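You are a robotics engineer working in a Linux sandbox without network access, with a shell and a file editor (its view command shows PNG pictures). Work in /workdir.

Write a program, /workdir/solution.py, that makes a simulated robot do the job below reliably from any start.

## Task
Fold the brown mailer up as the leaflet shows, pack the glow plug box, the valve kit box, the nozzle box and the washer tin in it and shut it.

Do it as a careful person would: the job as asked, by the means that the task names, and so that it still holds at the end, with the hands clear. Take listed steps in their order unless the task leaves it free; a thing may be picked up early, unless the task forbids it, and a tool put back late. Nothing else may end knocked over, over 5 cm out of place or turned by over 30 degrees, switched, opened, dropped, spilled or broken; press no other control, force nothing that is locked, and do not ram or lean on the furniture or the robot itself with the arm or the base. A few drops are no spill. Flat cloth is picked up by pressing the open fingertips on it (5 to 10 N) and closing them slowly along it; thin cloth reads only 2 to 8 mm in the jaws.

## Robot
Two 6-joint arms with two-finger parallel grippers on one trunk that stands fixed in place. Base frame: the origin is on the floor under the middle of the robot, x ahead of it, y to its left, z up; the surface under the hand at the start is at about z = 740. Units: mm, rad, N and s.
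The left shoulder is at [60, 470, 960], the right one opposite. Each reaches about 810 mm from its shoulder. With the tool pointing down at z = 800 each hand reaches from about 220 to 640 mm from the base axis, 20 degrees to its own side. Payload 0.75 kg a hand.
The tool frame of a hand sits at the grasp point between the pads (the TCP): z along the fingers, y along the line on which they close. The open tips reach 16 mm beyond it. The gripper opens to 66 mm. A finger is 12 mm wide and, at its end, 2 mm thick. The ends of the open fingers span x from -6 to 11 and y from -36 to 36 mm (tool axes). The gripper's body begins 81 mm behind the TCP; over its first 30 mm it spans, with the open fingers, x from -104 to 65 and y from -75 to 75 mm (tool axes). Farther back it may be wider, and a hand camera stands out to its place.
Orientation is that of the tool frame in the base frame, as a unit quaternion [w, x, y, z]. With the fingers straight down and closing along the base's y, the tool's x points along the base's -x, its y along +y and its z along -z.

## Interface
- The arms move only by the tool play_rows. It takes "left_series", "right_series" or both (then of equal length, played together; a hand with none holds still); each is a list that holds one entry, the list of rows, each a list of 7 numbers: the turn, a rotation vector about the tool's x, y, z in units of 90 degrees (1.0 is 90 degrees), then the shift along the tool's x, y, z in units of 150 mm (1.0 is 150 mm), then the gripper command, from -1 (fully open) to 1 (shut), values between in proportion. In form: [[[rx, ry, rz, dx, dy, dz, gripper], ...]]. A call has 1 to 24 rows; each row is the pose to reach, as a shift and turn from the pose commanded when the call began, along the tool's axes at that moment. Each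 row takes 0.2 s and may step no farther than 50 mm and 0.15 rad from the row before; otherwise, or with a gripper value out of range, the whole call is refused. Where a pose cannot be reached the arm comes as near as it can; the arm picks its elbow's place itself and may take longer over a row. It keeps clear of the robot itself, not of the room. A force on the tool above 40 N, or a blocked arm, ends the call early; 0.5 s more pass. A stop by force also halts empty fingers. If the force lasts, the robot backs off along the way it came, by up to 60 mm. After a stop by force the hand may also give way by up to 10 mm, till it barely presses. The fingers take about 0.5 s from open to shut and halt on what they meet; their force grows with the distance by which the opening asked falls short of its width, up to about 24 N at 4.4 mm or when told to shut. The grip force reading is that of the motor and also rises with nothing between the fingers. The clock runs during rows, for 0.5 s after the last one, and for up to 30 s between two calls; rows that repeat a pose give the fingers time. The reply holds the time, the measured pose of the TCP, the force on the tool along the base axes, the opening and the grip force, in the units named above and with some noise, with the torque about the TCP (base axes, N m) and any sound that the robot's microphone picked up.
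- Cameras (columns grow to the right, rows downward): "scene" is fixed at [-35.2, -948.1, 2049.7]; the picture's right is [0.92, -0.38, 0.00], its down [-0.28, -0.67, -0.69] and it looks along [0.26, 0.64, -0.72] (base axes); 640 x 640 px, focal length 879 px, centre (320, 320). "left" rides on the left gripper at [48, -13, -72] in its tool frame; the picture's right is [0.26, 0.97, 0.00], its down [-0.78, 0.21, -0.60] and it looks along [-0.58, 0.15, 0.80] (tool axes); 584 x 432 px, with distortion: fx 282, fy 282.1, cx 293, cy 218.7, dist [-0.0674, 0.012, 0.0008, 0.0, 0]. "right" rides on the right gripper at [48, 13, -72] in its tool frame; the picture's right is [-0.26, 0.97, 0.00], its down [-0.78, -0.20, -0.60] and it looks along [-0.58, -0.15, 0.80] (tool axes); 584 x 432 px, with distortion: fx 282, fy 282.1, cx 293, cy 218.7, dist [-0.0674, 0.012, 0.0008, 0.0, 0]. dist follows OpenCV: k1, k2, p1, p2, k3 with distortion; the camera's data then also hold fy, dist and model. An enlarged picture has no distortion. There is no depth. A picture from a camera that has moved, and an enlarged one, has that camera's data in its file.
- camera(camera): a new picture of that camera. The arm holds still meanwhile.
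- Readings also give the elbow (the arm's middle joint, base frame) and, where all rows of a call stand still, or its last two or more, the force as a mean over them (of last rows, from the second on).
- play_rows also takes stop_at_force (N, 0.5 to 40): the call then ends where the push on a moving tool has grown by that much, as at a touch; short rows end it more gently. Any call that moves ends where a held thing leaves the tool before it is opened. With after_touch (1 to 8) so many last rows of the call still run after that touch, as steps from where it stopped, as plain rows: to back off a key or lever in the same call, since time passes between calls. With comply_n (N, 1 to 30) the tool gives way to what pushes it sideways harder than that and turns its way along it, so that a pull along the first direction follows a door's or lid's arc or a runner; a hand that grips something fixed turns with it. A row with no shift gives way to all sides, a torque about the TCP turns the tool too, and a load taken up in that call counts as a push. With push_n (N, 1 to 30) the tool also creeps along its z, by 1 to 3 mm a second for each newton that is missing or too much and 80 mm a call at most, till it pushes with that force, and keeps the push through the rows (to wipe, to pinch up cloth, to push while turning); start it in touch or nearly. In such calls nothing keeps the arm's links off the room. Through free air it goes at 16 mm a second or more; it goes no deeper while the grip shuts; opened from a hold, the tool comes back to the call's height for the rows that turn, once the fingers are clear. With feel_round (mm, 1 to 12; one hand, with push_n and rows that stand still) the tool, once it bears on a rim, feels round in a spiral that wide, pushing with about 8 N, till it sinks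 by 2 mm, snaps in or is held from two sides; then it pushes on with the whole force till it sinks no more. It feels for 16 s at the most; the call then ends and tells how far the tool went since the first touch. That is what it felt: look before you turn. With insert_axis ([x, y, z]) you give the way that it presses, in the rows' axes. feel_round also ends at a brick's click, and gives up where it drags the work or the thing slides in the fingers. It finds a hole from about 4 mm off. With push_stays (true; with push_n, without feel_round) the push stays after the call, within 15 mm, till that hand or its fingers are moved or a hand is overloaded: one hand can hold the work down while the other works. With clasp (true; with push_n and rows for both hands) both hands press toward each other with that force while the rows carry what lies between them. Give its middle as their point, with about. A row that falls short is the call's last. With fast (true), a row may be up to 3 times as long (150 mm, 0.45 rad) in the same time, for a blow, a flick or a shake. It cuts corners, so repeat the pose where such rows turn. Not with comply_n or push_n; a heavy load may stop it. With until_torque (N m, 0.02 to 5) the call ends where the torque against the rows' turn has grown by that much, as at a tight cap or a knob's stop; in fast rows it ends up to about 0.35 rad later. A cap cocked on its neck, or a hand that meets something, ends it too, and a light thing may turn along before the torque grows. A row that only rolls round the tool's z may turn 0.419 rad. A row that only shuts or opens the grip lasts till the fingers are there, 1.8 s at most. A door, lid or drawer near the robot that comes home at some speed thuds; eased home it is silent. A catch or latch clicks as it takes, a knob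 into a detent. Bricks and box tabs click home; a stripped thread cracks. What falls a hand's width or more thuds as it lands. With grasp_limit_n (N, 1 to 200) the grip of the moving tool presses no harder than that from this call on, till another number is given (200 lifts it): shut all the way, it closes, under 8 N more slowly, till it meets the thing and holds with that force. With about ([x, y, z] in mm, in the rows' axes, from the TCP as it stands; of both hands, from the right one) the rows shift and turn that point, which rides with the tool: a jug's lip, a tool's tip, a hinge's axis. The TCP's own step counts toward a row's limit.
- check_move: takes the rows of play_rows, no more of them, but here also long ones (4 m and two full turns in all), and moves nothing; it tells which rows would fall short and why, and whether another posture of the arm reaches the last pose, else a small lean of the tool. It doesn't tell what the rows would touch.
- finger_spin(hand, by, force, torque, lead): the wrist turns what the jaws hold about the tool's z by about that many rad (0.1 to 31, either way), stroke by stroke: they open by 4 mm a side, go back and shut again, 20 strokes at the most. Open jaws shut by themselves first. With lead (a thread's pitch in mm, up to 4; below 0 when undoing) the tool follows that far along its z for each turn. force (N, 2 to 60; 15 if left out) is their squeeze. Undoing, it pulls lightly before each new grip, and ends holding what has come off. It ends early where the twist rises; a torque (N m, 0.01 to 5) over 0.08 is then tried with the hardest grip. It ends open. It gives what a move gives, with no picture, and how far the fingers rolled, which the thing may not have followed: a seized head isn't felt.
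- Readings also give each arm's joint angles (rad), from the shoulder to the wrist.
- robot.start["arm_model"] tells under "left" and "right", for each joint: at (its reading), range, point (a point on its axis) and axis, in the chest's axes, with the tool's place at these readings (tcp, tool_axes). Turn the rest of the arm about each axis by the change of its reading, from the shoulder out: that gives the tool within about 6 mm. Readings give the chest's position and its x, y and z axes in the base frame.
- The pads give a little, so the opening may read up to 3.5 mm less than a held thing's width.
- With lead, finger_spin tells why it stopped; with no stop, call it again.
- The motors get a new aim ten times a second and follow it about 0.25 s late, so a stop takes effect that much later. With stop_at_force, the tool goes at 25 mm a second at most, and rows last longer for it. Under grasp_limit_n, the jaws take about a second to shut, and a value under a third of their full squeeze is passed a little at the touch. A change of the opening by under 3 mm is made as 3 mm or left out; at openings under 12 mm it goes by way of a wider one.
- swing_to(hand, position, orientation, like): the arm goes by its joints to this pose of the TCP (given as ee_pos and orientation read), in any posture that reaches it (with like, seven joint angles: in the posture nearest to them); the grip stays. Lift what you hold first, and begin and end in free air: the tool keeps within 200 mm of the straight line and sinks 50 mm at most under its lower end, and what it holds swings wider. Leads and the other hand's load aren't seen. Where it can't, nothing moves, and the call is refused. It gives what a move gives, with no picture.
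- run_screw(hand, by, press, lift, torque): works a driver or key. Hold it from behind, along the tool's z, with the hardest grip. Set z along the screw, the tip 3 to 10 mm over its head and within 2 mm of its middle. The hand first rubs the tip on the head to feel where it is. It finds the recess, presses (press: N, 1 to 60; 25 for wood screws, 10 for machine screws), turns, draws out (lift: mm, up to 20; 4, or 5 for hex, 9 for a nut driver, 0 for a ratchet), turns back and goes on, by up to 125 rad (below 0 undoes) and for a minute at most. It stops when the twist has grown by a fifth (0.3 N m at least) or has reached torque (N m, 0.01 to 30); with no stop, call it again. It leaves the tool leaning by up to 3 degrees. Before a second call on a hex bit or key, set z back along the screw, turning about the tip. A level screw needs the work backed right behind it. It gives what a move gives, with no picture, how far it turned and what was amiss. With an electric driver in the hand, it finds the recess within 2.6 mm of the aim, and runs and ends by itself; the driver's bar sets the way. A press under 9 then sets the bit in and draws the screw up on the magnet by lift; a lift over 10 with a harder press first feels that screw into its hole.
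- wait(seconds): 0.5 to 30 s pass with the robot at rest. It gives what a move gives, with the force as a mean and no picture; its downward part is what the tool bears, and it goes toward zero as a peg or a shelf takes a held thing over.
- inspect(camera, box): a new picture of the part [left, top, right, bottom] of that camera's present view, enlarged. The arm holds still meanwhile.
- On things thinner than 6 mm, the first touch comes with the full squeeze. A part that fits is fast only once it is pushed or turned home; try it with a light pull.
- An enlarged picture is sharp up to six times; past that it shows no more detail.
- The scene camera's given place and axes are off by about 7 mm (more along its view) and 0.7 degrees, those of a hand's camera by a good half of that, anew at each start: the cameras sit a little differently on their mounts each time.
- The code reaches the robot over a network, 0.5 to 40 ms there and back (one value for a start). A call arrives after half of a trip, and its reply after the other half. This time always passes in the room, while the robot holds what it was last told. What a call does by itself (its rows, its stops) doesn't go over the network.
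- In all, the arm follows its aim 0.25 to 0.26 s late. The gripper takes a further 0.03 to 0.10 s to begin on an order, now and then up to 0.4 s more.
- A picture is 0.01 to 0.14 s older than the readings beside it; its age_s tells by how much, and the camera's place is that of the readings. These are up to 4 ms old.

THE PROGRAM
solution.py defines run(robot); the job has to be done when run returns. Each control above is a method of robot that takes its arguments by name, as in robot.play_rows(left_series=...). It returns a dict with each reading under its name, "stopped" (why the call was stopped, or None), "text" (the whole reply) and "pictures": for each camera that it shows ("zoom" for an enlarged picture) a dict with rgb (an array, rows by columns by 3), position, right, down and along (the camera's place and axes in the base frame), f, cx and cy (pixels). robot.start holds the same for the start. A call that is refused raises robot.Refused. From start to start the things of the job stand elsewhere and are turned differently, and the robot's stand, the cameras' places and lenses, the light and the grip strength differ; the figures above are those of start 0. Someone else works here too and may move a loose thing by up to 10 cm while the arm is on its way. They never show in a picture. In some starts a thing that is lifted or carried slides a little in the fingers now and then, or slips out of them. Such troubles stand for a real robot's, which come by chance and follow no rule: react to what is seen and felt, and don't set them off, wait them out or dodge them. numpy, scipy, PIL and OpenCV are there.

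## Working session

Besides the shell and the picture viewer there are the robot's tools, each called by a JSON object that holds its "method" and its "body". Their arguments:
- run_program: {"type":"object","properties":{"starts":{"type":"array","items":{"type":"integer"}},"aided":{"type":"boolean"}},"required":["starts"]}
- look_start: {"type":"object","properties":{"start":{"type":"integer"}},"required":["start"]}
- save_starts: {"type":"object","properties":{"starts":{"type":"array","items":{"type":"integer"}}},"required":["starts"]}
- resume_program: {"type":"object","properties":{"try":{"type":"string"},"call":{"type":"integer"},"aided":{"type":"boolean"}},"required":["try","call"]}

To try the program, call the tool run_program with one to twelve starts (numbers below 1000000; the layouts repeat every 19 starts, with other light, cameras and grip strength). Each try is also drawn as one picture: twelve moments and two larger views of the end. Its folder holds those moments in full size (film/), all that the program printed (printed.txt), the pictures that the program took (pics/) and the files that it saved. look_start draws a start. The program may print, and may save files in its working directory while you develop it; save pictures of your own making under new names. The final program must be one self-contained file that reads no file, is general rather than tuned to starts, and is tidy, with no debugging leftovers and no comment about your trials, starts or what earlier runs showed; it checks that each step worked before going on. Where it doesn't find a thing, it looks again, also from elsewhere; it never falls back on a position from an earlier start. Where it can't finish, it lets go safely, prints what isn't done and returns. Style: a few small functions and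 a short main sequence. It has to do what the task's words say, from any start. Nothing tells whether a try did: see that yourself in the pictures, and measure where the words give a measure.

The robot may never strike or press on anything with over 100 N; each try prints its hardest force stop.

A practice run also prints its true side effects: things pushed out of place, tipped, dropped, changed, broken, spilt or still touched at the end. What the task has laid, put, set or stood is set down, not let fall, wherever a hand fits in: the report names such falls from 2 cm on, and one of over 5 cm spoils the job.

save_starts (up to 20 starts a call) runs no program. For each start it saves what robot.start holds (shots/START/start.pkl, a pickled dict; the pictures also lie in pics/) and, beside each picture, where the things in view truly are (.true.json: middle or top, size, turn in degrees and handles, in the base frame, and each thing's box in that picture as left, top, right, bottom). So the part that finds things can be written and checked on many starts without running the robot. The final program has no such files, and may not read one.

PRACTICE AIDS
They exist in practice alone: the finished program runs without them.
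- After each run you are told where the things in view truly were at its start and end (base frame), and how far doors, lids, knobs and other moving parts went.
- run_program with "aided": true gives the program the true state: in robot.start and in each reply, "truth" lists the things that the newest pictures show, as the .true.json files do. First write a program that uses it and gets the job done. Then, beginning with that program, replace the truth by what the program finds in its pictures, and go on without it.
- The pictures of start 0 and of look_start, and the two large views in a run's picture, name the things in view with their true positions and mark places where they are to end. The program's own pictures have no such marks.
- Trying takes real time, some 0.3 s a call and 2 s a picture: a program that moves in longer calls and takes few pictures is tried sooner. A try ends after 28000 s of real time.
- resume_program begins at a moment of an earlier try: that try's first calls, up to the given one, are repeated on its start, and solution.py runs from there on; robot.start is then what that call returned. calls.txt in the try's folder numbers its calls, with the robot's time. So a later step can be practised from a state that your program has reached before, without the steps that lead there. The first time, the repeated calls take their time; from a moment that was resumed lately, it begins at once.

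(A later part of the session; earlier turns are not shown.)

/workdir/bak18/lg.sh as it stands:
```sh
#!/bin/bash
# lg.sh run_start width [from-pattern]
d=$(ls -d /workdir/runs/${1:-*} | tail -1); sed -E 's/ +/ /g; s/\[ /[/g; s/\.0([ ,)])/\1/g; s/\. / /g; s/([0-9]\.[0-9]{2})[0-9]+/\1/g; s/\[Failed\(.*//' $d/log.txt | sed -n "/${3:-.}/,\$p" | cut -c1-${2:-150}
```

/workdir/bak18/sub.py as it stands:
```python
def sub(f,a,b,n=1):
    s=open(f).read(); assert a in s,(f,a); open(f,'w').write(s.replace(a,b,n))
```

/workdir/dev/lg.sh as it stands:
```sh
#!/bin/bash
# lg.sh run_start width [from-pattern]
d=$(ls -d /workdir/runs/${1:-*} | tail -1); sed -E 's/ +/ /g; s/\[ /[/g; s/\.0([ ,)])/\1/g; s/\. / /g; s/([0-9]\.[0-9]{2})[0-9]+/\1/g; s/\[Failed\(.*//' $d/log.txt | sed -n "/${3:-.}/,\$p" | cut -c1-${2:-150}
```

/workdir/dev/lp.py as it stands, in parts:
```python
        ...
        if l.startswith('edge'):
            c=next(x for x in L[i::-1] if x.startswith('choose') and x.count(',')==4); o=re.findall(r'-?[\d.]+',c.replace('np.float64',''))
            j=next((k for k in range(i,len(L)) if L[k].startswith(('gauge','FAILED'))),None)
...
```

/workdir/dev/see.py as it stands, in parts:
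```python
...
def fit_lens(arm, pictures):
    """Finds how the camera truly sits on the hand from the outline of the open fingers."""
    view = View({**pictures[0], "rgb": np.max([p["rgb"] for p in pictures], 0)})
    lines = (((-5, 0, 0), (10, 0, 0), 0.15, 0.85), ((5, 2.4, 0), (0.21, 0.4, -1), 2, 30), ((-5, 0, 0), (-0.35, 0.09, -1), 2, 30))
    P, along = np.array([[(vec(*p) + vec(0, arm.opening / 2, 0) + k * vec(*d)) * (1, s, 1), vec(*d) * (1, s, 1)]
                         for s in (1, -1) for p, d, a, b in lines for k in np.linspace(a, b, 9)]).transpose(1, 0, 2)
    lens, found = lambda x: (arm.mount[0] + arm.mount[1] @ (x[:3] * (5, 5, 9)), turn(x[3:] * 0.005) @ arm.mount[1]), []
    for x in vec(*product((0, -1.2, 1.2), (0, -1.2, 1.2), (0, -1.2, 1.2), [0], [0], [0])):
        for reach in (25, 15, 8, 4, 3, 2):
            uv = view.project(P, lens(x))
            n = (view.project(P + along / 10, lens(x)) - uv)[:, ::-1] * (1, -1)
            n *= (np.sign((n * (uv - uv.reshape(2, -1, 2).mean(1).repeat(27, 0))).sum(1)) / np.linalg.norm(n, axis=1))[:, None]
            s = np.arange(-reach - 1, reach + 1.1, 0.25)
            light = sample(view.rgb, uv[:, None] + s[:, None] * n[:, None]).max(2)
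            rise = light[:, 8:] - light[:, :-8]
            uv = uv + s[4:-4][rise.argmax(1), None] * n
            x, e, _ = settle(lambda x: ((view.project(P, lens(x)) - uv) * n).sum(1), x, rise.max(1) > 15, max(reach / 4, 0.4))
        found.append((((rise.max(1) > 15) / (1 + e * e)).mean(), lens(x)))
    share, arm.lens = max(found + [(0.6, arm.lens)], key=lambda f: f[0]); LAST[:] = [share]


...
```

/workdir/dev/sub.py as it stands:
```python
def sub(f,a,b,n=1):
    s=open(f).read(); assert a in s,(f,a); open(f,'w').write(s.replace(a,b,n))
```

```bash
cd /workdir/dev; cat lid.py; ./lg.sh 107_start125 170 'mark s11'
```

```text
def pinch(job, name, spot, course, slants, grip, touched=()):
    """Bends a crease between the fingertips, which follow a spot on the panel and one on its parent, given by (u, v, the way back from the crease).

    A row of the course holds the lid's angle, the crease's angle, the jaws' slack, the hand's least tilt against the parent and its push."""
    def state(row):
        return job.mailer.bent({"lid": row[0], name: row[1]})

    def pose(row, pitch, lag, flip, out=0):
        (crease, bent), flat = state(row).frame(name), state((row[0], 0)).frame(name)[1]
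        tip = bent @ vec(*spot[:2], -1.5)
        x, _, z = tip @ flat + vec(spot[2], 0, 1.5)
        tilt = max(np.radians(row[3] + lag), np.arctan2(z, x))
        axes, gap = flat @ Ry(-np.degrees(tilt)) @ Rx(pitch), min(66, (z / np.sin(tilt) if tilt > 0.3 else np.hypot(x, z)) + row[2])
        return crease + tip - axes @ vec(gap / 2, 0, out + abs(pitch) / 12), axes @ Rz(90 * flip), gap, -row[4] * UP

    def build(*option):
        return [pose(course[0], *option, 50)] + [pose(row, *option) for row in course], [job.mailer, *map(state, course)]

    option, like = choose(job, job.arm, build, [(abs(pitch) / 50 + lag / 50, pitch, lag, flip) for pitch, lag in slants for flip in (1, -1)], ["lid", name, *touched])
    arrive(job, job.arm, like)
    job.move(job.arm, pose(course[0], *option), step=15, grasp_limit_n=grip)
    for part in np.array_split(np.vstack([np.linspace(a, b, 5)[1:] for a, b in zip(course, course[1:])]), PARTS[1]):
        job.move(job.arm, *[pose(row, *option) for row in part], step=8); dbg(job, 'pinch')


def fold_wing(job, name):
    s, lid = 1 if name[-1] == "L" else -1, job.mailer.angles["lid"]
    if job.mailer.angles[name] < 55:
        grips = [(abs(slant - 45) / 30, 33, 3 * s, -slant * s) for slant in range(15, 76, 10)]
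        twist(job, name, grips, {name: (job.mailer.angles[name], 126, 66)}, ["lid"])
    course = [(job.mailer.angles[name] - 6, 8), (95, 4), (130, 0), (168, 0), *[(168, 0)] * 3, (130, 3), (96, 12)]
    pinch(job, name, (32, 6 * s, 32), [(lid, angle, slack, 55, 0) for angle, slack in course], product(range(-60, 61, 15), (0, 17, 33)), 200)
    withdraw(job, job.arm, 70)
    return 96


def bend_flap(job, name):
    grips = [(abs(slant) / 40 + abs(v) / 60, 30, v, slant) for slant in range(-30, 31, 15) for v in (0, -20, 20)]
    flap, lid = job.mailer.angles[name], job.mailer.angles["lid"]
    if lid > 12:
        twist(job, name, grips, {name: (flap, flap - 15, flap), "lid": (lid, -22, 0)}, ["lid"], 10)
        return flap
    twist(job, name, grips, {name: (flap, flap + 16, 71, 38), "lid": (lid, lid + 9, 9, 1)}, ["lid"], 15)
    return 38


def wing(job, side):
    if job.mailer.angles["wing" + side] < 88:
        hold(job, "R" if side == "L" else "L")
        until(job, "wing" + side, 90, fold_wing)


def pinch_flap(job, *rest):
    """Pinches the ridge between lid and flap, and goes on through some more rows."""
    lid, flap = job.mailer.angles["lid"], job.mailer.angles["flap"]
    bent = min(lid + 13 + 5 * (flap > 50), 42)
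    course = [(lid - 2, flap - 8, 10, 70, 0), (bent - 4, flap + 8, 8, 70, 0), (bent - 2, max(flap + 12, 65), 6, 70, 0),
              (bent, max(flap + 16, 100), 3, 68, 3), (bent + 2, 135, -2, 68, 5), *rest]
    pinch(job, "flap", (33, 0, 34), course, product(range(-30, 31, 10), [0]), 8, ["front"])


def fold_flap(job, name):
    if job.mailer.angles["lid"] > 12:
        bend_flap(job, name)
        survey(job, name, "lid")
    until(job, name, 33, bend_flap)
    lid = job.mailer.angles["lid"]
    pinch_flap(job, (lid + 8, 105, 3, 68, 0), (lid + 2, 75, 12, 70, 0))
    withdraw(job, job.arm, 70)
    return 80


def tuck(job):
    """The pinched flap is steered in behind the front wall; then the rear finger presses the lid home."""
    pinch_flap(job, (45, 135, -3, 68, 5), (58, 135, -3, 64, 5), (70, 125, -3, 55, 5), (75, 75, 0, 0, 3), (82, 40, 0, 0, 3), (90, 0, 0, 0, 3),
               *[(91, -6, 0, -5, 14)] * 3)
    let_go(job, job.arm)
    job.mailer.angles.update(flap=90, lid=88)
    survey(job, "lid")


def press_lid(job, name):
    bear(job, job.arm, (-36, 0, 60), 20, 15, UPRIGHT, NAMES)
    let_go(job, job.arm)
    return 90


def shut(job):
    park(job, job.right)
    if job.mailer.angles["lid"] < 64:
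        survey(job, "flap", "lid")
        until(job, "flap", 55, fold_flap)
        tuck(job)
    if job.mailer.angles["lid"] < 64:
        job.mailer.angles["flap"] = 75
        raise Failed("the flap did not go in behind the front wall")
    until(job, "lid", 87, press_lid)
== mark s11 593 1351.0
here [386.2 178 740 ] -165 0.56 [1.1 0 0.4] 
@593
go [0.4 -0 ] 5.8 28
look 0.71 259 [-2.3 -1.7 -0.9] -0.6
look 0.7 256 [-2.2 -1.6 -1 ] -0.6
gauge flap 0 1 1.1
gauge lid -1 4 -0.4
@596
go [0.1 -0 ] 0.2 21
look 0.65 211 [3.8 0.4 -0.1] 0.2
look 0.68 204 [3.7 3.3 -0.3] -0.2
gauge lid 1 0.6 -0.4
choose 1.08 [30, 0, -30, 1]
@598
go [0.1 -0 ] 0.1 18
look 0.71 105 [-3.5 -0.9 1.1] 0.2
 #603 L=1
gripped 1.8
 #604 BW=91 L=10 TF=33 x=382 nox=375 vax=399 glx=346 wax=381
 #605 TF=66 x=379 tilt=2 not=2 vat=2 glz=756 glt=2
 #606 gly=171 wat=3
 #607 L=1 TF=38 tilt=0 not=0 vat=0 glz=753 glt=0 wat=0
@608
go [0 0.] 0 16
look 0.75 258 [7.9 -0.6 -1 ] 0.3
look 0.75 260 [7.9 -0.4 -1.1] 0.3
gauge flap 37 0.7 37.7
gauge lid 3 4 1.1
@610
go [0 0.] 0.2 16
look 0.57 197 [2.6 -1 1.6] -0.3
look 0.59 199 [2.3 -1.2 1.3] -0.2
gauge lid 3 0.7 1.1
choose 0 [0, 0, -1]
@612
go [0 0.] 0.1 16
look 0.95 177 [-1.1 1.9 -1.7] -0.2
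 #616 L=3 TF=75
 #617 TF=60
@617
go [0 0.] 0 21
look 0.45 285 [0.7 -1.9 1.4] -0.6
look 0.7 311 [0.4 -1.7 0.8] -0.6
gauge flap 59 1 60.3
gauge lid 3 0.6 2.7
choose 0.37 [0, 0, -1]
@619
go [0 0.] 0 21
look 0.66 110 [-2.3 0.6 -0.7] 0.6
 #623 L=51 TF=70 x=346 y=177 nox=345 noy=230 vax=368 vay=133 glx=306 gly=167 wax=350 way=183
 #624 L=86 TF=47 x=350 nox=348 vax=371 glx=310 wax=353
 #625 TF=35 FW=91
 #626 L=82 TF=46
 #627 L=51
@627
go [0 0.] 0 12
look 0.13 62 [2.3 -4.5 -0.4] 0.3
look 0.45 139 [32.3 -5.4 0.7] -0.0
look 0.31 141 [32.5 -5.1 -0.3] -2.0
gauge lid 48 4 51.2
@629
go [0 0.] 0 14
look 0.04 26 [-0 -3.2 -0.4] -0.6
look 0.43 146 [29.6 -3.3 -1.2] -0.4
look 0.48 132 [30.2 -3.8 0.2] -0.7
gauge lid 88 4 51.2
@631
go [0 0.] 0 20
look 0.11 63 [-1.1 -2.9 -0.8] -0.2
look 0.66 302 [27.4 -4 2.4] -0.4
gauge lid 52 4 51.2
FAILED the flap did not go in behind the front wall
@633
go [0 0.] 0 15
@635
go [0 0.] 0 8
look 0.53 187 [1.9 1.3 -3.4] -0.3
look 0.85 245 [1.9 1.2 -3.2] -0.3
gauge lid 53 0.4 51.2
gauge flap 46 1.3 46.3
gauge wingL 91 6 89.4
gauge wingR 93 1 93.1
@637
go [0 0.] 0 15
look 0.56 206 [4.6 -0.5 2.5] -0.3
look 0.57 210 [4.6 -0.5 2.6] -0.3
gauge wingL 92 6 89.4
@639
go [0 0.] 0 17
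look 0.73 270 [-6.2 -1.1 -2.3] 0.5
look 0.74 274 [-6.3 -1.2 -2.2] 0.6
gauge wingL 95 6 89.4
@641
go [0 0.] 0 11
look 0.62 163 [0.1 3.7 1 ] -0.3
look 0.56 138 [0.2 3.6 0.8] -0.4
gauge wingL 95 6 89.4
here [354.2 170.9 740 ] -167 inf [] 
@643
go [0 0.] 0 15
way [396 180 740.] -162 5 0.0
way [396 180 740.] 13 -180 0.0
way [396 180 740.] 13 180 0.0
way [408 144 740.] -162 5 0.0
way [408 216 740.] -162 5 0.0
way [408 144 740.] 13 -180 0.0
way [408 144 740.] 13 180 0.0
way [408 216 740.] 13 -180 0.0
way [408 216 740.] 13 180 0.0
way [396 108 740.] -162 5 0.0
way [396 252 740.] -162 5 0.0
way [396 108 740.] 13 -180 0.0
way [396 108 740.] 13 180 0.0
way [396 252 740.] 13 -180 0.0
way [396 252 740.] 13 180 0.0
way [372 150 740.] -162 5 0.0
way [372 210 740.] -162 5 0.0
way [372 150 740.] 13 -180 0.0
way [372 150 740.] 13 180 0.0
way [372 210 740.] 13 -180 0.0
way [372 210 740.] 13 180 0.0
way [432 174 740.] -162 5 0.0
way [432 174 740.] 13 -180 0.0
way [432 174 740.] 13 180 0.0
way [396 180 740.] -152 15 0.0
way [396 180 740.] 23 -170 0.0
way [396 180 740.] 23 190 0.0
way [408 144 740.] -152 15 0.0
way [408 216 740.] -152 15 0.0
way [408 144 740.] 23 -170 0.0
way [408 144 740.] 23 190 0.0
way [408 216 740.] 23 -170 0.0
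way [408 216 740.] 23 190 0.0
way [396 180 740.] 3 170 0.0
way [396 180 740.] 3 -190 0.0
way [396 180 740.] -172 -5 0.0
way [432 114 740.] -162 5 0.0
way [432 246 740.] -162 5 0.0
way [432 114 740.] 13 -180 0.0
way [432 114 740.] 13 180 0.0
way [432 246 740.] 13 -180 0.0
way [432 246 740.] 13 180 0.0
way [360 180 740.] -157 10 0.0
way [360 180 740.] 18 -175 0.0
way [360 180 740.] 18 185 0.0
way [408 144 740.] 3 170 0.0
way [408 144 740.] 3 -190 0.0
way [408 216 740.] 3 170 0.0
way [408 216 740.] 3 -190 0.0
way [408 144 740.] -172 -5 0.0
way [408 216 740.] -172 -5 0.0
way [396 108 740.] -152 15 0.0
way [396 252 740.] -152 15 0.0
way [396 108 740.] 23 -170 0.0
way [396 108 740.] 23 190 0.0
way [396 252 740.] 23 -170 0.0
way [396 252 740.] 23 190 0.0
way [408 72 740.] -162 5 0.0
way [408 72 740.] 13 -180 0.0
way [408 72 740.] 13 180 0.0
way [372 150 740.] -152 15 0.0
way [372 210 740.] -152 15 0.0
way [372 150 740.] 23 -170 0.0
way [372 150 740.] 23 190 0.0
way [372 210 740.] 23 -170 0.0
way [372 210 740.] 23 190 0.0
way [444 210 740.] -162 5 0.0
way [444 210 740.] 13 -180 0.0
way [444 210 740.] 13 180 0.0
way [432 174 740.] -152 15 0.0
way [432 174 740.] 23 -170 0.0
way [432 174 740.] 23 190 0.0
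way [360 114 740.] -162 5 0.0
way [360 246 740.] -162 5 0.0
way [360 114 740.] 13 -180 0.0
way [360 114 740.] 13 180 0.0
way [360 246 740.] 13 -180 0.0
way [360 246 740.] 13 180 0.0
way [444 144 740.] -157 10 0.0
way [444 144 740.] 18 -175 0.0
way [444 144 740.] 18 185 0.0
way [360 180 740.] -167 0 0.0
way [360 180 740.] 8 175 0.0
way [360 180 740.] 8 -185 0.0
way [372 78 740.] -162 5 0.0
way [372 78 740.] 13 -180 0.0
way [372 78 740.] 13 180 0.0
way [396 108 740.] 3 170 0.0
way [396 108 740.] 3 -190 0.0
way [396 252 740.] 3 170 0.0
way [396 252 740.] 3 -190 0.0
FAILED there is no place where the hands can do it
@645
go [0 0.] 0 12
look 0.73 199 [1.7 -3.1 -2.2] 0.0
look 0.75 204 [1.8 -3.2 -1.2] 0.1
gauge lid 51 4 51.2
gauge flap 47 0.9 46.3
gauge wingL 94 5.9 89.4
gauge wingR 93 0.7 93.1
@647
go [0 0.] 0 23
look 0.68 258 [-2.4 -1 1.6] 0.0
look 0.68 258 [-2.4 -0.9 1.6] 0.0
gauge lid 52 0.5 51.2
gauge wingL 94 6 89.4
@650
go [0 0.] 0 15
look 0.58 176 [2.8 0.2 -0.5] -0.3
look 0.58 174 [2.9 0.2 -0.5] -0.3
gauge wingL 94 6 89.4
@652
go [0 0.] 0 11
look 0.65 179 [4 2.5 -0.2] -0.0
look 0.65 179 [4.1 2.6 -0.1] -0.1
gauge wingL 94 6 89.4
here [347.8 170.9 740 ] -167 inf [] 
@654
go [0 0.] 0 20
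way [396 180 740.] -162 5 0.0
way [396 180 740.] 13 -180 0.0
way [396 180 740.] 13 180 0.0
way [408 144 740.] -162 5 0.0
way [408 216 740.] -162 5 0.0
way [408 144 740.] 13 -180 0.0
way [408 144 740.] 13 180 0.0
way [408 216 740.] 13 -180 0.0
way [408 216 740.] 13 180 0.0
way [396 108 740.] -162 5 0.0
way [396 252 740.] -162 5 0.0
way [396 108 740.] 13 -180 0.0
way [396 108 740.] 13 180 0.0
way [396 252 740.] 13 -180 0.0
way [396 252 740.] 13 180 0.0
way [372 150 740.] -162 5 0.0
way [372 210 740.] -162 5 0.0
way [372 150 740.] 13 -180 0.0
way [372 150 740.] 13 180 0.0
way [372 210 740.] 13 -180 0.0
way [372 210 740.] 13 180 0.0
way [432 174 740.] -162 5 0.0
way [432 174 740.] 13 -180 0.0
way [432 174 740.] 13 180 0.0
way [396 180 740.] -152 15 0.0
way [396 180 740.] 23 -170 0.0
way [396 180 740.] 23 190 0.0
way [408 144 740.] -152 15 0.0
way [408 216 740.] -152 15 0.0
way [408 144 740.] 23 -170 0.0
way [408 144 740.] 23 190 0.0
way [408 216 740.] 23 -170 0.0
way [408 216 740.] 23 190 0.0
way [396 180 740.] 3 170 0.0
way [396 180 740.] 3 -190 0.0
way [396 180 740.] -172 -5 0.0
way [432 126 740.] -157 10 0.0
way [432 234 740.] -157 10 0.0
way [432 126 740.] 18 -175 0.0
way [432 126 740.] 18 185 0.0
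way [432 234 740.] 18 -175 0.0
way [432 234 740.] 18 185 0.0
way [360 180 740.] -157 10 0.0
way [360 180 740.] 18 -175 0.0
way [360 180 740.] 18 185 0.0
way [396 108 740.] -152 15 0.0
way [396 252 740.] -152 15 0.0
way [396 108 740.] 23 -170 0.0
way [396 108 740.] 23 190 0.0
way [396 252 740.] 23 -170 0.0
way [396 252 740.] 23 190 0.0
way [420 90 740.] -157 10 0.0
way [420 90 740.] 18 -175 0.0
way [420 90 740.] 18 185 0.0
way [408 144 740.] 3 170 0.0
way [408 144 740.] 3 -190 0.0
way [408 216 740.] 3 170 0.0
way [408 216 740.] 3 -190 0.0
way [408 144 740.] -172 -5 0.0
way [408 216 740.] -172 -5 0.0
way [372 150 740.] -152 15 0.0
way [372 210 740.] -152 15 0.0
way [372 150 740.] 23 -170 0.0
way [372 150 740.] 23 190 0.0
way [372 210 740.] 23 -170 0.0
way [372 210 740.] 23 190 0.0
way [432 174 740.] -152 15 0.0
way [432 174 740.] 23 -170 0.0
way [432 174 740.] 23 190 0.0
way [396 66 740.] -162 5 0.0
way [396 66 740.] 13 -180 0.0
way [396 66 740.] 13 180 0.0
way [432 264 740.] -162 5 0.0
way [432 264 740.] 13 -180 0.0
way [432 264 740.] 13 180 0.0
way [360 114 740.] -162 5 0.0
way [360 246 740.] -162 5 0.0
way [360 114 740.] 13 -180 0.0
way [360 114 740.] 13 180 0.0
way [360 246 740.] 13 -180 0.0
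way [360 246 740.] 13 180 0.0
way [432 126 740.] -167 0 0.0
way [432 234 740.] -167 0 0.0
way [432 126 740.] 8 175 0.0
way [432 126 740.] 8 -185 0.0
way [432 234 740.] 8 175 0.0
way [432 234 740.] 8 -185 0.0
way [360 180 740.] -167 0 0.0
way [360 180 740.] 8 175 0.0
way [360 180 740.] 8 -185 0.0
FAILED there is no place where the hands can do it
@656
go [0 0.] 0 8
look 0.89 248 [-4.2 -1.6 0 ] 0.2
gauge lid 53 0.5 51.2
gauge flap 46 0.8 46.3
gauge wingL 94 6 89.4
gauge wingR 94 0.9 93.1
@658
go [0 0.] 0 21
look 0.58 173 [0.3 -0.6 0.3] -0.1
look 0.58 174 [0.3 -0.6 0.3] -0.1
gauge wingL 95 6 89.4
@660
go [0 0.] 0 17
look 0.72 268 [-2.7 -0.6 -0.5] 0.5
look 0.73 273 [-2.6 -0.6 -0.5] 0.6
gauge wingL 98 6 89.4
@662
go [0 0.] 0 17
look 0.83 210 [5.4 4.3 1.1] 0.2
gauge wingL 98 6 89.4
here [349.2 169.6 740 ] -166 inf [] 
@664
go [0 0.] 0 19
way [396 180 740.] 14 -180 0.0
way [396 180 740.] 14 180 0.0
way [396 180 740.] -161 5 0.0
way [408 144 740.] 14 -180 0.0
way [408 144 740.] 14 180 0.0
way [408 216 740.] 14 -180 0.0
way [408 216 740.] 14 180 0.0
way [408 144 740.] -161 5 0.0
way [408 216 740.] -161 5 0.0
way [396 108 740.] 14 -180 0.0
way [396 108 740.] 14 180 0.0
way [396 252 740.] 14 -180 0.0
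way [396 252 740.] 14 180 0.0
way [396 108 740.] -161 5 0.0
way [396 252 740.] -161 5 0.0
way [372 150 740.] 14 -180 0.0
way [372 150 740.] 14 180 0.0
way [372 210 740.] 14 -180 0.0
way [372 210 740.] 14 180 0.0
way [372 150 740.] -161 5 0.0
way [372 210 740.] -161 5 0.0
way [432 174 740.] 14 -180 0.0
way [432 174 740.] 14 180 0.0
way [432 174 740.] -161 5 0.0
way [396 180 740.] -151 15 0.0
way [396 180 740.] 24 -170 0.0
way [396 180 740.] 24 190 0.0
way [408 144 740.] -151 15 0.0
way [408 216 740.] -151 15 0.0
way [408 144 740.] 24 -170 0.0
way [408 144 740.] 24 190 0.0
way [408 216 740.] 24 -170 0.0
way [408 216 740.] 24 190 0.0
way [396 180 740.] 4 170 0.0
way [396 180 740.] 4 -190 0.0
way [396 180 740.] -171 -5 0.0
way [432 114 740.] 14 -180 0.0
way [432 114 740.] 14 180 0.0
way [432 246 740.] 14 -180 0.0
way [432 246 740.] 14 180 0.0
way [432 114 740.] -161 5 0.0
way [432 246 740.] -161 5 0.0
way [408 144 740.] 4 170 0.0
way [408 144 740.] 4 -190 0.0
way [408 216 740.] 4 170 0.0
way [408 216 740.] 4 -190 0.0
way [408 144 740.] -171 -5 0.0
way [408 216 740.] -171 -5 0.0
way [408 72 740.] 14 -180 0.0
way [408 72 740.] 14 180 0.0
way [408 72 740.] -161 5 0.0
way [444 210 740.] 14 -180 0.0
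way [444 210 740.] 14 180 0.0
way [444 210 740.] -161 5 0.0
way [360 180 740.] -156 10 0.0
way [360 180 740.] 19 -175 0.0
way [360 180 740.] 19 185 0.0
way [396 108 740.] -151 15 0.0
way [396 252 740.] -151 15 0.0
way [396 108 740.] 24 -170 0.0
way [396 108 740.] 24 190 0.0
way [396 252 740.] 24 -170 0.0
way [396 252 740.] 24 190 0.0
way [372 150 740.] -151 15 0.0
way [372 210 740.] -151 15 0.0
way [372 150 740.] 24 -170 0.0
way [372 150 740.] 24 190 0.0
way [372 210 740.] 24 -170 0.0
way [372 210 740.] 24 190 0.0
way [360 114 740.] 14 -180 0.0
way [360 114 740.] 14 180 0.0
way [360 246 740.] 14 -180 0.0
way [360 246 740.] 14 180 0.0
way [360 114 740.] -161 5 0.0
way [360 246 740.] -161 5 0.0
way [432 174 740.] -151 15 0.0
way [432 174 740.] 24 -170 0.0
way [432 174 740.] 24 190 0.0
way [360 180 740.] 9 175 0.0
way [360 180 740.] 9 -185 0.0
way [360 180 740.] -166 0 0.0
way [372 78 740.] 14 -180 0.0
way [372 78 740.] 14 180 0.0
way [372 78 740.] -161 5 0.0
way [396 108 740.] 4 170 0.0
way [396 108 740.] 4 -190 0.0
way [396 252 740.] 4 170 0.0
way [396 252 740.] 4 -190 0.0
way [396 108 740.] -171 -5 0.0
way [396 252 740.] -171 -5 0.0
FAILED there is no place where the hands can do it
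```

```bash
cd /workdir/dev; python3 - <<'E'
from sub import sub
sub('see.py',"found + [(0.6, arm.lens)]","found + [(0.5, arm.lens)]")
E
for d in ../runs/106* ../runs/107*; do grep -q 'mark s11' $d/log.txt || continue; echo -n "${d#*start}: "; sed -n '/mark s11/,$p' $d/log.txt | grep -E "^ +#|^choose|^here" | head -22 | sed -E 's/ (no|va|gl|wa)[xyzt]=-?[0-9]+//g; s/^ +#[0-9]+//; s/np.float64//g; s/^choose [0-9.]+/C/; s/^here \[ *([0-9]+)[.0-9]* +(-?[0-9]+)[^]]*\] (-?[0-9]+).*/@\1,\2,\3/; s/, /,/g' | tr '\n' '|' | sed -E 's/\|+/|/g'; echo; done
```

```text
102: @367,212,17|C [30,0,-15,1]| TF=3| L=9 TF=35| BW=90 TF=70| L=1 TF=36 yaw=19|C [0,0,-1]| L=36 TF=44 x=413 y=224 yaw=17| L=26 TF=40| L=22|C [0,0,1]| L=49 TF=45 x=453 y=236| L=32 TF=39| L=28|C [0,0,1]| L=41 TF=42 x=489 y=247| L=30 TF=38|C [0,0,1]| L=43 TF=42 x=523 y=258| L=31 TF=38|C [0,0,1]| L=45 TF=42 x=558 y=268 yaw=15|
103: @382,216,19|C [30,0,0,1]| L=0| BW=91 L=12 TF=31 x=381| L=10 TF=65| L=1 TF=34 y=212|C [0,0,-1]| L=6 TF=106| L=3 TF=74| TF=64|C [0,0,1]| L=35 TF=137| L=88 TF=91| L=91 TF=88|
107: @366,310,-165|C [30,0,-15,1]| L=1| TF=34 L=10| TF=67 x=365| TF=34 L=1|C [0,0,-1]| TF=101 L=9| TF=70 L=6| TF=61|C [0,0,-1]| TF=137 L=48| TF=88 L=91|
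108: @383,178,-166|C [30,0,-30,1]| BW=91 L=10 TF=33 x=381| TF=66| L=1 TF=34|C [0,0,-1]| L=10 TF=95| L=7 TF=64| TF=58|C [0,0,-1]| L=43 TF=134| L=91 TF=88 x=378|
90: @380,185,-165|C [30,0,-30,1]| L=-2| L=9 TF=29| BW=91 TF=67 x=372| L=2 TF=35|C [0,0,-1]| L=9 TF=102| L=6 TF=69| TF=61|C [0,0,-1]| L=46 TF=131| L=91 TF=88 x=369|
97: @371,209,-168|C [30,0,-30,1]| BW=91 L=10 TF=32 x=371 y=218| TF=66| yaw=192| L=1 TF=34|C [0,0,-1]| L=10 TF=99| L=7 TF=67| TF=61|C [0,0,-1]| L=44 TF=136| L=91 TF=88|
110: @379,235,-162|C [30,0,-15,1]| L=1| L=11 TF=35 x=366 yaw=200| TF=65| L=1 TF=38|C [0,0,-1]| L=3| TF=80| TF=63|C [0,0,-1]| L=42 TF=139| L=91 TF=88|
112: @372,232,15|C [30,0,-15,1]| L=9 TF=35| BW=90 TF=69 x=365| L=0 TF=40|C [10,0,-1]| TF=74 yaw=15| TF=62|C [0,0,1]| L=28 TF=135| L=88 TF=92| L=91 TF=88 x=361|
113: @388,245,-163|C [30,0,-15,1]| BW=91 L=10 TF=36 y=249| TF=66 x=388| L=1 TF=38|C [0,0,-1]| TF=74| TF=60|C [0,0,-1]| L=31 TF=139| L=89 TF=91| L=91 TF=88|
114: @385,182,15|C [30,-20,0,1]| L=10 TF=36 x=396 yaw=17| TF=69| BW=90| L=0 TF=40|C [0,0,-1]| TF=79 x=392| TF=62|C [0,0,1]| L=29 TF=138| L=88 TF=92| L=91 TF=88|
115: @382,172,15|C [30,0,0,1]| y=166 yaw=16| L=9 TF=36| TF=70| L=1 TF=40|C [10,0,-1]| TF=77| TF=62|C [10,0,1]| L=30 TF=137| L=40 TF=141| L=91 TF=88|C [0,0,0]|
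117: @379,184,-161|C [30,0,-30,1]| BW=91 L=11 TF=37 x=371| TF=66 x=368| L=1 TF=38|C [0,0,-1]| L=4 TF=71| TF=60|C [0,0,-1]| L=46 TF=136| L=91 TF=88|
118: @372,286,-165|C [30,0,-15,1]| L=1| BW=91 L=10 TF=37| TF=66 x=362 tilt=2| L=1 TF=38 tilt=0|C [0,0,-1]| L=3 TF=76| TF=62|C [0,0,-1]| L=43 TF=136| L=91 TF=88|
119: @374,135,-160|C [30,0,-30,-1]| L=2| BW=91 L=11 TF=33| TF=66| L=1 TF=38|C [0,0,-1]| L=11 TF=100| L=7 TF=72| TF=59|C [-10,0,-1]| L=46 TF=126| L=91 TF=88 x=365|
120: @371,216,-166|C [30,0,-15,1]| BW=91 L=10 TF=32| TF=67| x=360| L=1 TF=39|C [0,0,-1]| TF=76| TF=62|C [0,0,-1]| L=29 TF=137| L=88 TF=92| L=91 TF=88|
123: @377,214,-166|C [30,0,-30,1]| BW=91 L=10 TF=32 x=376| TF=65| L=1 TF=38|C [0,0,-1]| TF=78| TF=64|C [0,0,-1]| L=29 TF=139| L=89 TF=91|
125: @386,178,-165|C [30,0,-30,1]| L=1| BW=91 L=10 TF=33 x=382| TF=66 x=379 tilt=2| L=1 TF=38 tilt=0|C [0,0,-1]| L=3 TF=75| TF=60|C [0,0,-1]| L=51 TF=70 x=346 y=177| L=86 TF=47 x=350| TF=35 FW=91| L=82 TF=46| L=51|@354,170,-167|@347,170,-167|@349,169,-166|
```

```bash
cd /workdir/dev; cat sides.py plan.py
```

```text
def until(job, name, least, action, *arguments):
    """Repeats an action, which tells the angle it should leave, till the camera shows a crease bent far enough."""
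    for k in range(5):
        if job.mailer.angles[name] >= least - 1.5 * k:
            return
        job.mailer.angles[name] = action(job, name, *arguments)
        if not survey(job, name, *["lid"] * (name == "flap")) and action is fold_ear and k < 2:
            job.mailer.angles[name] = 0
    raise Failed(f"the {name} panel does not stay folded")


def hold(job, side):
    """The right hand keeps the mailer from sliding, by a side that is finished or still flat. If it is there already, its press is checked."""
    arm, s, finished = job.right, 1 if side == "L" else -1, "outer" + side in job.locked
    spot, force = ((-14, 82 * s, 61), 23) if finished else ((0, 187 * s, 3), 31)
    if job.held != side or np.linalg.norm(arm.pose[0] - job.mailer.at(*spot)) > 30:
        stand_back(job)
        as_seen_by_left = job.mailer
        if finished:
            bear(job, arm, spot, 48, 20, [(abs(lean - 62) / 15 + abs(skew) / 15, lean, 90 * s + skew) for lean in (62, 55, 48) for skew in (0, -8, 8)], job.locked)
        else:
            stances = [(abs(lean - 42) / 50 + abs(skew) / 100, lean, 90 * s + skew) for lean in (52, 42, 30, 15) for skew in range(-45, 46, 15)]
            bear(job, arm, spot, 66, 25, stances, ahead=[{"back": angle} for angle in (80, 105, 130)])
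        job.held, job.mailer = side, as_seen_by_left
    with suppress(Failed):
        for _ in range(3 * job.real):
            if (lack := force - np.linalg.norm(arm.force)) > 3:
                job.move(arm, (None, None, None, (arm.load - lack * UP).clip(-48)), rest=2); log('hold', round(lack), arm.load[2].round(), arm.force, job.mailer.R.T @ (arm.pose[0] - job.mailer.at(*spot)))


def heave(job, name):
    """Raises the back wall, and the lid with it, by its ear."""
    if job.mailer.angles[name] < 8:
        until(job, "back earL", 29, lever, (7,))
    hold(job, "R")
    grips, ways = [(abs(slant + 37) / 30, 18, -3, slant) for slant in range(-55, -19, 6)], []
    for peak, first, middle, last, end in ((95, 60, 40, 15, 15), (95, 60, 50, 30, 15), (95, 48, 36, 15, 15), (87, 68, 58, 44, 17), (95, 60, 50, 30, 25), (87, 68, 58, 44, 30)):
        ear = first, (2 * first + middle) / 3, middle, (middle + last) / 2, last, end
        way = "back earL", grips, {name: (job.mailer.angles[name], 25, 50, 70, peak, 46), "back earL": ear}, [name, "wingL"]
        ways.append((rehearse(job, job.mailer, twist, *way), way))
        if ways[-1][0] < 2:
            break
    twist(job, *min(ways, key=lambda w: w[0])[1])
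    return 45


def fold_wall(job, name):
    start = job.mailer.angles[name]
    if name == "back":
        sweep(job, "lid", [(v / 100 - 0.2, (32, 27, 16, -10), (v, 20)) for v in (20, 70)], {name: (start - 11, 160 + 4 * (start > 70))}, 0.15, ["wingL", "back", "flap"], 25)
        job.mailer.angles["back earL"] = 0
    else:
        sweep(job, name, [((68 - v) / 70, (44, 44, 37, 37, 40), v) for v in (68, 45)], {name: (start * 0.9, 156 + 4 * (start > 70))}, 0.25 * (start < 70), dwell=12)
    return 84


def lift_ear(job):
    """Raises the ear by which the blank is moved and its back wall lifted, if it lies handy."""
    if rehearse(job, job.mailer, lever, "back earL", (7,)) < 2:
        until(job, "back earL", 31, lever, (7,))


def lift_front(job):
    until(job, "front", 30, lever, (-40, 40))


def raise_front(job):
    hold(job, "R")
    until(job, "front", 82, fold_wall)


def lift_back(job):
    until(job, "back", 38, heave)


def raise_back(job):
    until(job, "innerL", 24, lever, (0, -4, 4))
    hold(job, "R")
    until(job, "back", 83, fold_wall)


def fold_ear(job, name, v):
    start = job.mailer.angles[name] * (job.mailer.angles[name] > 65)
    sweep(job, name, [(0, (41, 38), v)], {name: (start - 14, 160)}, 0.5 * (not start))
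    return 88


def fold_side(job, side):
    s, names, ears = 1 if side == "L" else -1, [part + side for part in ("outer", "top", "inner")], ["back ear" + side, "front ear" + side]
    course = lambda *rows: dict(zip(names, zip(*rows)))
    grips = lambda u, best: [(abs(slant - best) / 50 + abs(v - best) / 100, u, s * v, s * slant) for slant in range(-16, 41, 8) for v in (8, 20, 32)]
    hold(job, "R" if side == "L" else "L")
    if job.mailer.angles[names[0]] < 25:
        until(job, names[2], 21 if job.locked else 16, lever, (0, -4, 4))
        for ear, v in zip(ears, (16, -16)):
            until(job, ear, 80, fold_ear, s * v)
        twist(job, names[2], grips(37, 8), course((2, 6, 62), (45, 6, 50), (92, 3, 28), (46, 2, 36)))
    if job.mailer.angles[names[1]] < 25:
        twist(job, names[2], grips(-11, 32), course((62, 0, 3), (42, 60, 0), (34, 94, 0), (64, 58, 0), (48, 48, 10)), names + ears + ["front", "back"])
        job.mailer.angles.update(zip(names, (45, 44, 21)))
    if not job.locked:
        sweep(job, "front", [(0, 44, 50), (0, 44, -40)], {"front": (68, 100)}, 0, ears, 1)
        sweep(job, "flap", [(0, 20, 20)], {"back": (70, 98)}, 0.2, ["lid"], 1)
        job.mailer.angles.update(front=84, back=84)
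    roll_over(job, side)
    if "click" not in job.heard:
        job.mailer.angles.update(zip(names, (55, 48, 52)))
        raise Failed("the side wall's tabs did not click home")
    job.locked += names + ears + ["front", "back"] * bool(job.locked)
    job.mailer.angles.update(dict.fromkeys(job.locked, 90))


def dots(outline, step=8):
    """Points spread over a panel and along its outline."""
    grid = product(*[np.arange(a + step / 2, b, step) for a, b in zip(outline.min(0), outline.max(0))])
    rim = [p for a, b in zip(outline, np.roll(outline, -1, 0)) for p in np.linspace(a, b, int(np.linalg.norm(b - a) / step) + 1, endpoint=False)]
    return np.array([(*p, 1.5) for p in rim + [p for p in grid if cv2.pointPolygonTest(outline.astype("f4"), p, True) > 3]])


DOTS = [dots(panel[3]) for panel in PANELS.values()]
BLOCKS = np.array([[(-22, 17), (-75, 75), (-115, -88)], [(17, 61), (-25, 25), (-108, -87)],
                   [(-40, 25), (-30, 30), (-265, -113)], [(-115, -40), (-24, 24), (-153, -112)]], "f4")
BODY = np.array([p for block in BLOCKS for p in product(*[np.linspace(a, b, int((b - a) / 60) + 2) for a, b in block])])
HANDS = np.array([hand(lean, toward, spin) for lean in (0, 14, 28, 40, 50, 62, 75) for toward in range(0, 360 if lean else 1, 20 if lean > 20 else 45)
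                  for spin in range(0, 360, 15)])
UPRIGHT = [(lean / 60, lean, toward) for lean in (0, 12, 24) for toward in range(0, 360, 30)]


def jaws(gap):
    """The corners of the fingers."""
    return np.array([(x, s * (y + gap / 2), z) for z, xs, ys in ((0, (-5, 5), (0, 2.4)), (-62, (-28, 20), (5, 27))) for x in xs for y in ys for s in (1, -1)])


def placed(points, p, R):
    return np.asarray(p)[..., None, :] + points @ np.swapaxes(R, -1, -2)


def cloud(mailer, names):
    """Points on those parts of the named panels that stand above the table."""
    P = np.vstack([D @ R.T + t for name, D, R, t in zip(NAMES, DOTS, *mailer.frames()) if name in names] + [UP * 9999])
    return P[P[:, 2] > TABLE + 8]


def seen_from(p, R, P):
    """The x, y and z of points in the tool's axes, for one pose or for many."""
    return [R[..., k].astype("f4") @ P.T.astype("f4") - (R[..., k] * p).sum(-1, keepdims=True).astype("f4") for k in range(3)]


def off_body(p, R, P):
    """How near the points come to the hand's body."""
    x, y, z = seen_from(p, R, P)
    return np.min([np.maximum(np.maximum(abs(x - m[0]) - h[0], abs(y - m[1]) - h[1]), abs(z - m[2]) - h[2]).min(-1)
                   for m, h in zip(BLOCKS.mean(2), np.ptp(BLOCKS, axis=2) / 2)], 0)


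def off_fingers(p, R, gap, P):
    """How near the points come to the fingers."""
    far = np.linalg.norm(P - np.reshape(p, (-1, 3)).mean(0), axis=1) - np.ptp(np.reshape(p, (-1, 3)), axis=0).max()
    x, y, z = seen_from(p, R, P[far <= max(110, far.min())])
    f = (z / -62).clip(0, 1)
    return np.maximum(np.maximum(abs(x + 4 * f) - 5 - 19 * f, abs(abs(y) - gap / 2 - 1.2 - 14.8 * f) - 1.2 - 9.8 * f), abs(z + 44) - 44).min(-1)


def crowding(job, arm, p, R, gap, mailer, touched=(), berth=5, shared=True):
    """A cost for each pose that grows as the hand nears the room's things, the other hand and panels it is not to touch."""
    other, wide = job.other(arm), min(3.2 * berth, max(15, berth))
    rival = placed(np.vstack([BODY, jaws(other.opening)]), *other.pose) + 9999 * (not shared)
    body = placed(BODY, p, R)
    clear = [(np.minimum(job.bench.headroom(body), off_stand(body - arm.offset)).min(-1) - 4) / 18,
             job.bench.headroom(placed(jaws(gap), p, R)).min(-1) / berth + 1.2 * (berth < 6),
             np.minimum(off_body(p, R, rival), off_fingers(p, R, gap, rival)) / 25 - 0.5,
             off_body(p, R, cloud(mailer, NAMES)[::2]) / wide - 0.15,
             off_fingers(p, R, gap, cloud(mailer, set(NAMES) - set(touched))) / berth - 0.3]
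    CLEAR[:] = clear
    return 4 * (1 - np.min(clear, 0).clip(-1, 1)) ** 2


def strain(q, room):
    """A cost that grows as the arm nears the limits of its joints or a straight wrist."""
    bend = q[..., 4]
    return np.max([0.2 * (bend < 0), 1 - room / 0.5, 1 - abs(bend) / 0.7, 99 * ((room < 0.08) | (abs(bend) < 0.2))], 0)


def choose(job, arm, build, options, touched=()):
    """The option that suits the arm best, with the joint angles it begins at. Each option begins with its own cost."""
    best = (6, None, None)
    for (own, *option), bend in product(sorted(options), (1, -1)):
        if own >= best[0]:
            break
        ways, mailers = build(*option)
        solved = [arm.solve(p, R, np.full(6, bend)) for p, R, *_ in ways]
        cost = own + max(strain(*s) for s in solved) + 9 * (np.abs(np.diff([q for q, _ in solved], axis=0)) > 1.3).any()
        if cost < best[0] and (cost := cost + max(crowding(job, arm, *w[:3], m, touched) for w, m in zip(ways, mailers))) < best[0]:
            best = (cost, option, solved[0][0])
    log('choose', round(best[0], 2), best[1])
    if best[0] > 4: explain(job, arm, build, ([best[1]] if best[1] else []) + [o[1:] for o in sorted(options)[:2]], touched)
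    if best[1] is None:
        raise Failed(f"the {arm.name} hand has no way to get there")
    job.costs.append(best[0])
    return best[1:]


def thread(job, arm, stages, touched=()):
    """Picks one of HANDS for each stage (positions, own costs, opening, mailer), so that the arm passes easily through them all."""
    total, before, picks = np.zeros(1), None, []
    for p, own, gap, mailer in stages:
        q, room = map(np.concatenate, zip(*[arm.solve(p, HANDS, np.full(6, bend)) for bend in (1, -1)]))
        cost = np.tile(own, 2) + strain(q, room)
        index = np.flatnonzero(cost < cost.min() + 6)
        q, cost, index = q[index], cost[index], index % len(HANDS)
        once, again = np.unique(index, return_inverse=True)
        cost += crowding(job, arm, p[once], HANDS[once], gap, mailer, touched)[again]
        step = np.zeros((len(q), 1)) if before is None else cdist(q, before, "sqeuclidean") + 9 * (np.outer(q[:, 4], before[:, 4]) < 0)
        step = total + 1.5 * step + 4 * step ** 2
        picks.append((index, step.argmin(1), q, cost))
        total, before = cost + step.min(1), q
    k, chosen = total.argmin(), []
    for index, back, q, cost in picks[::-1]:
        chosen.insert(0, (HANDS[index[k]], q[k], cost[k]))
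        k = back[k]
    log('thread', round(total.min(), 2), [(round(float(c[2]), 1), *leaning(job, c[0])) for c in chosen])
    return total.min() / len(stages), [c[0] for c in chosen], chosen[0][1]


def go(job, arm, q, laden=False):
    """Takes the hand to joint angles above the work, by the lowest clear way."""
    def leg(a, b, step):
        n = int(max(np.abs(b - a)[:5] @ vec(500, 500, 400, 200, 240), np.abs(b - a).sum() * 200) / step) + 1
        return [a + (b - a) * k / n for k in range(1, n + 1)]

    def path(lift, step):
        a, b = np.clip([arm.aim - lift, q - lift], *(arm.limits + (0.08, -0.08)).T + arm.zero)
        return leg(arm.aim, a, step / 2) + leg(a, b, step) + leg(b, q, step / 2)

    def crowded(lift):
        p, R = map(np.array, zip(*[arm.chain(a)[:2] for a in path(lift, 40)]))
        return crowding(job, arm, p, R, 66, job.mailer, (), 25 + 10 * laden).sum() + lift[1] * (1 + 9 * laden)

    if not job.real:
        return job.swing(arm, q)
    mark(job, str(job.robot.n), True)
    lift = min((vec(0, a, -a * b, 0, 0, 0) for a, b in ((0, 0), (0.12, 0), (0.25, 0), (0.4, 0), (0.3, 0.5), (0.55, 0.5))), key=crowded)
    log('go', lift[1:3], round(crowded(lift), 1), len(path(lift, 70)))
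    rows = [(a, arm.gap if k < 2 or laden else 66, np.zeros(3)) for k, a in enumerate(path(lift, 70 - 30 * laden) + [q] * 2)]
    job.play(arm, rows, fast=True)
```

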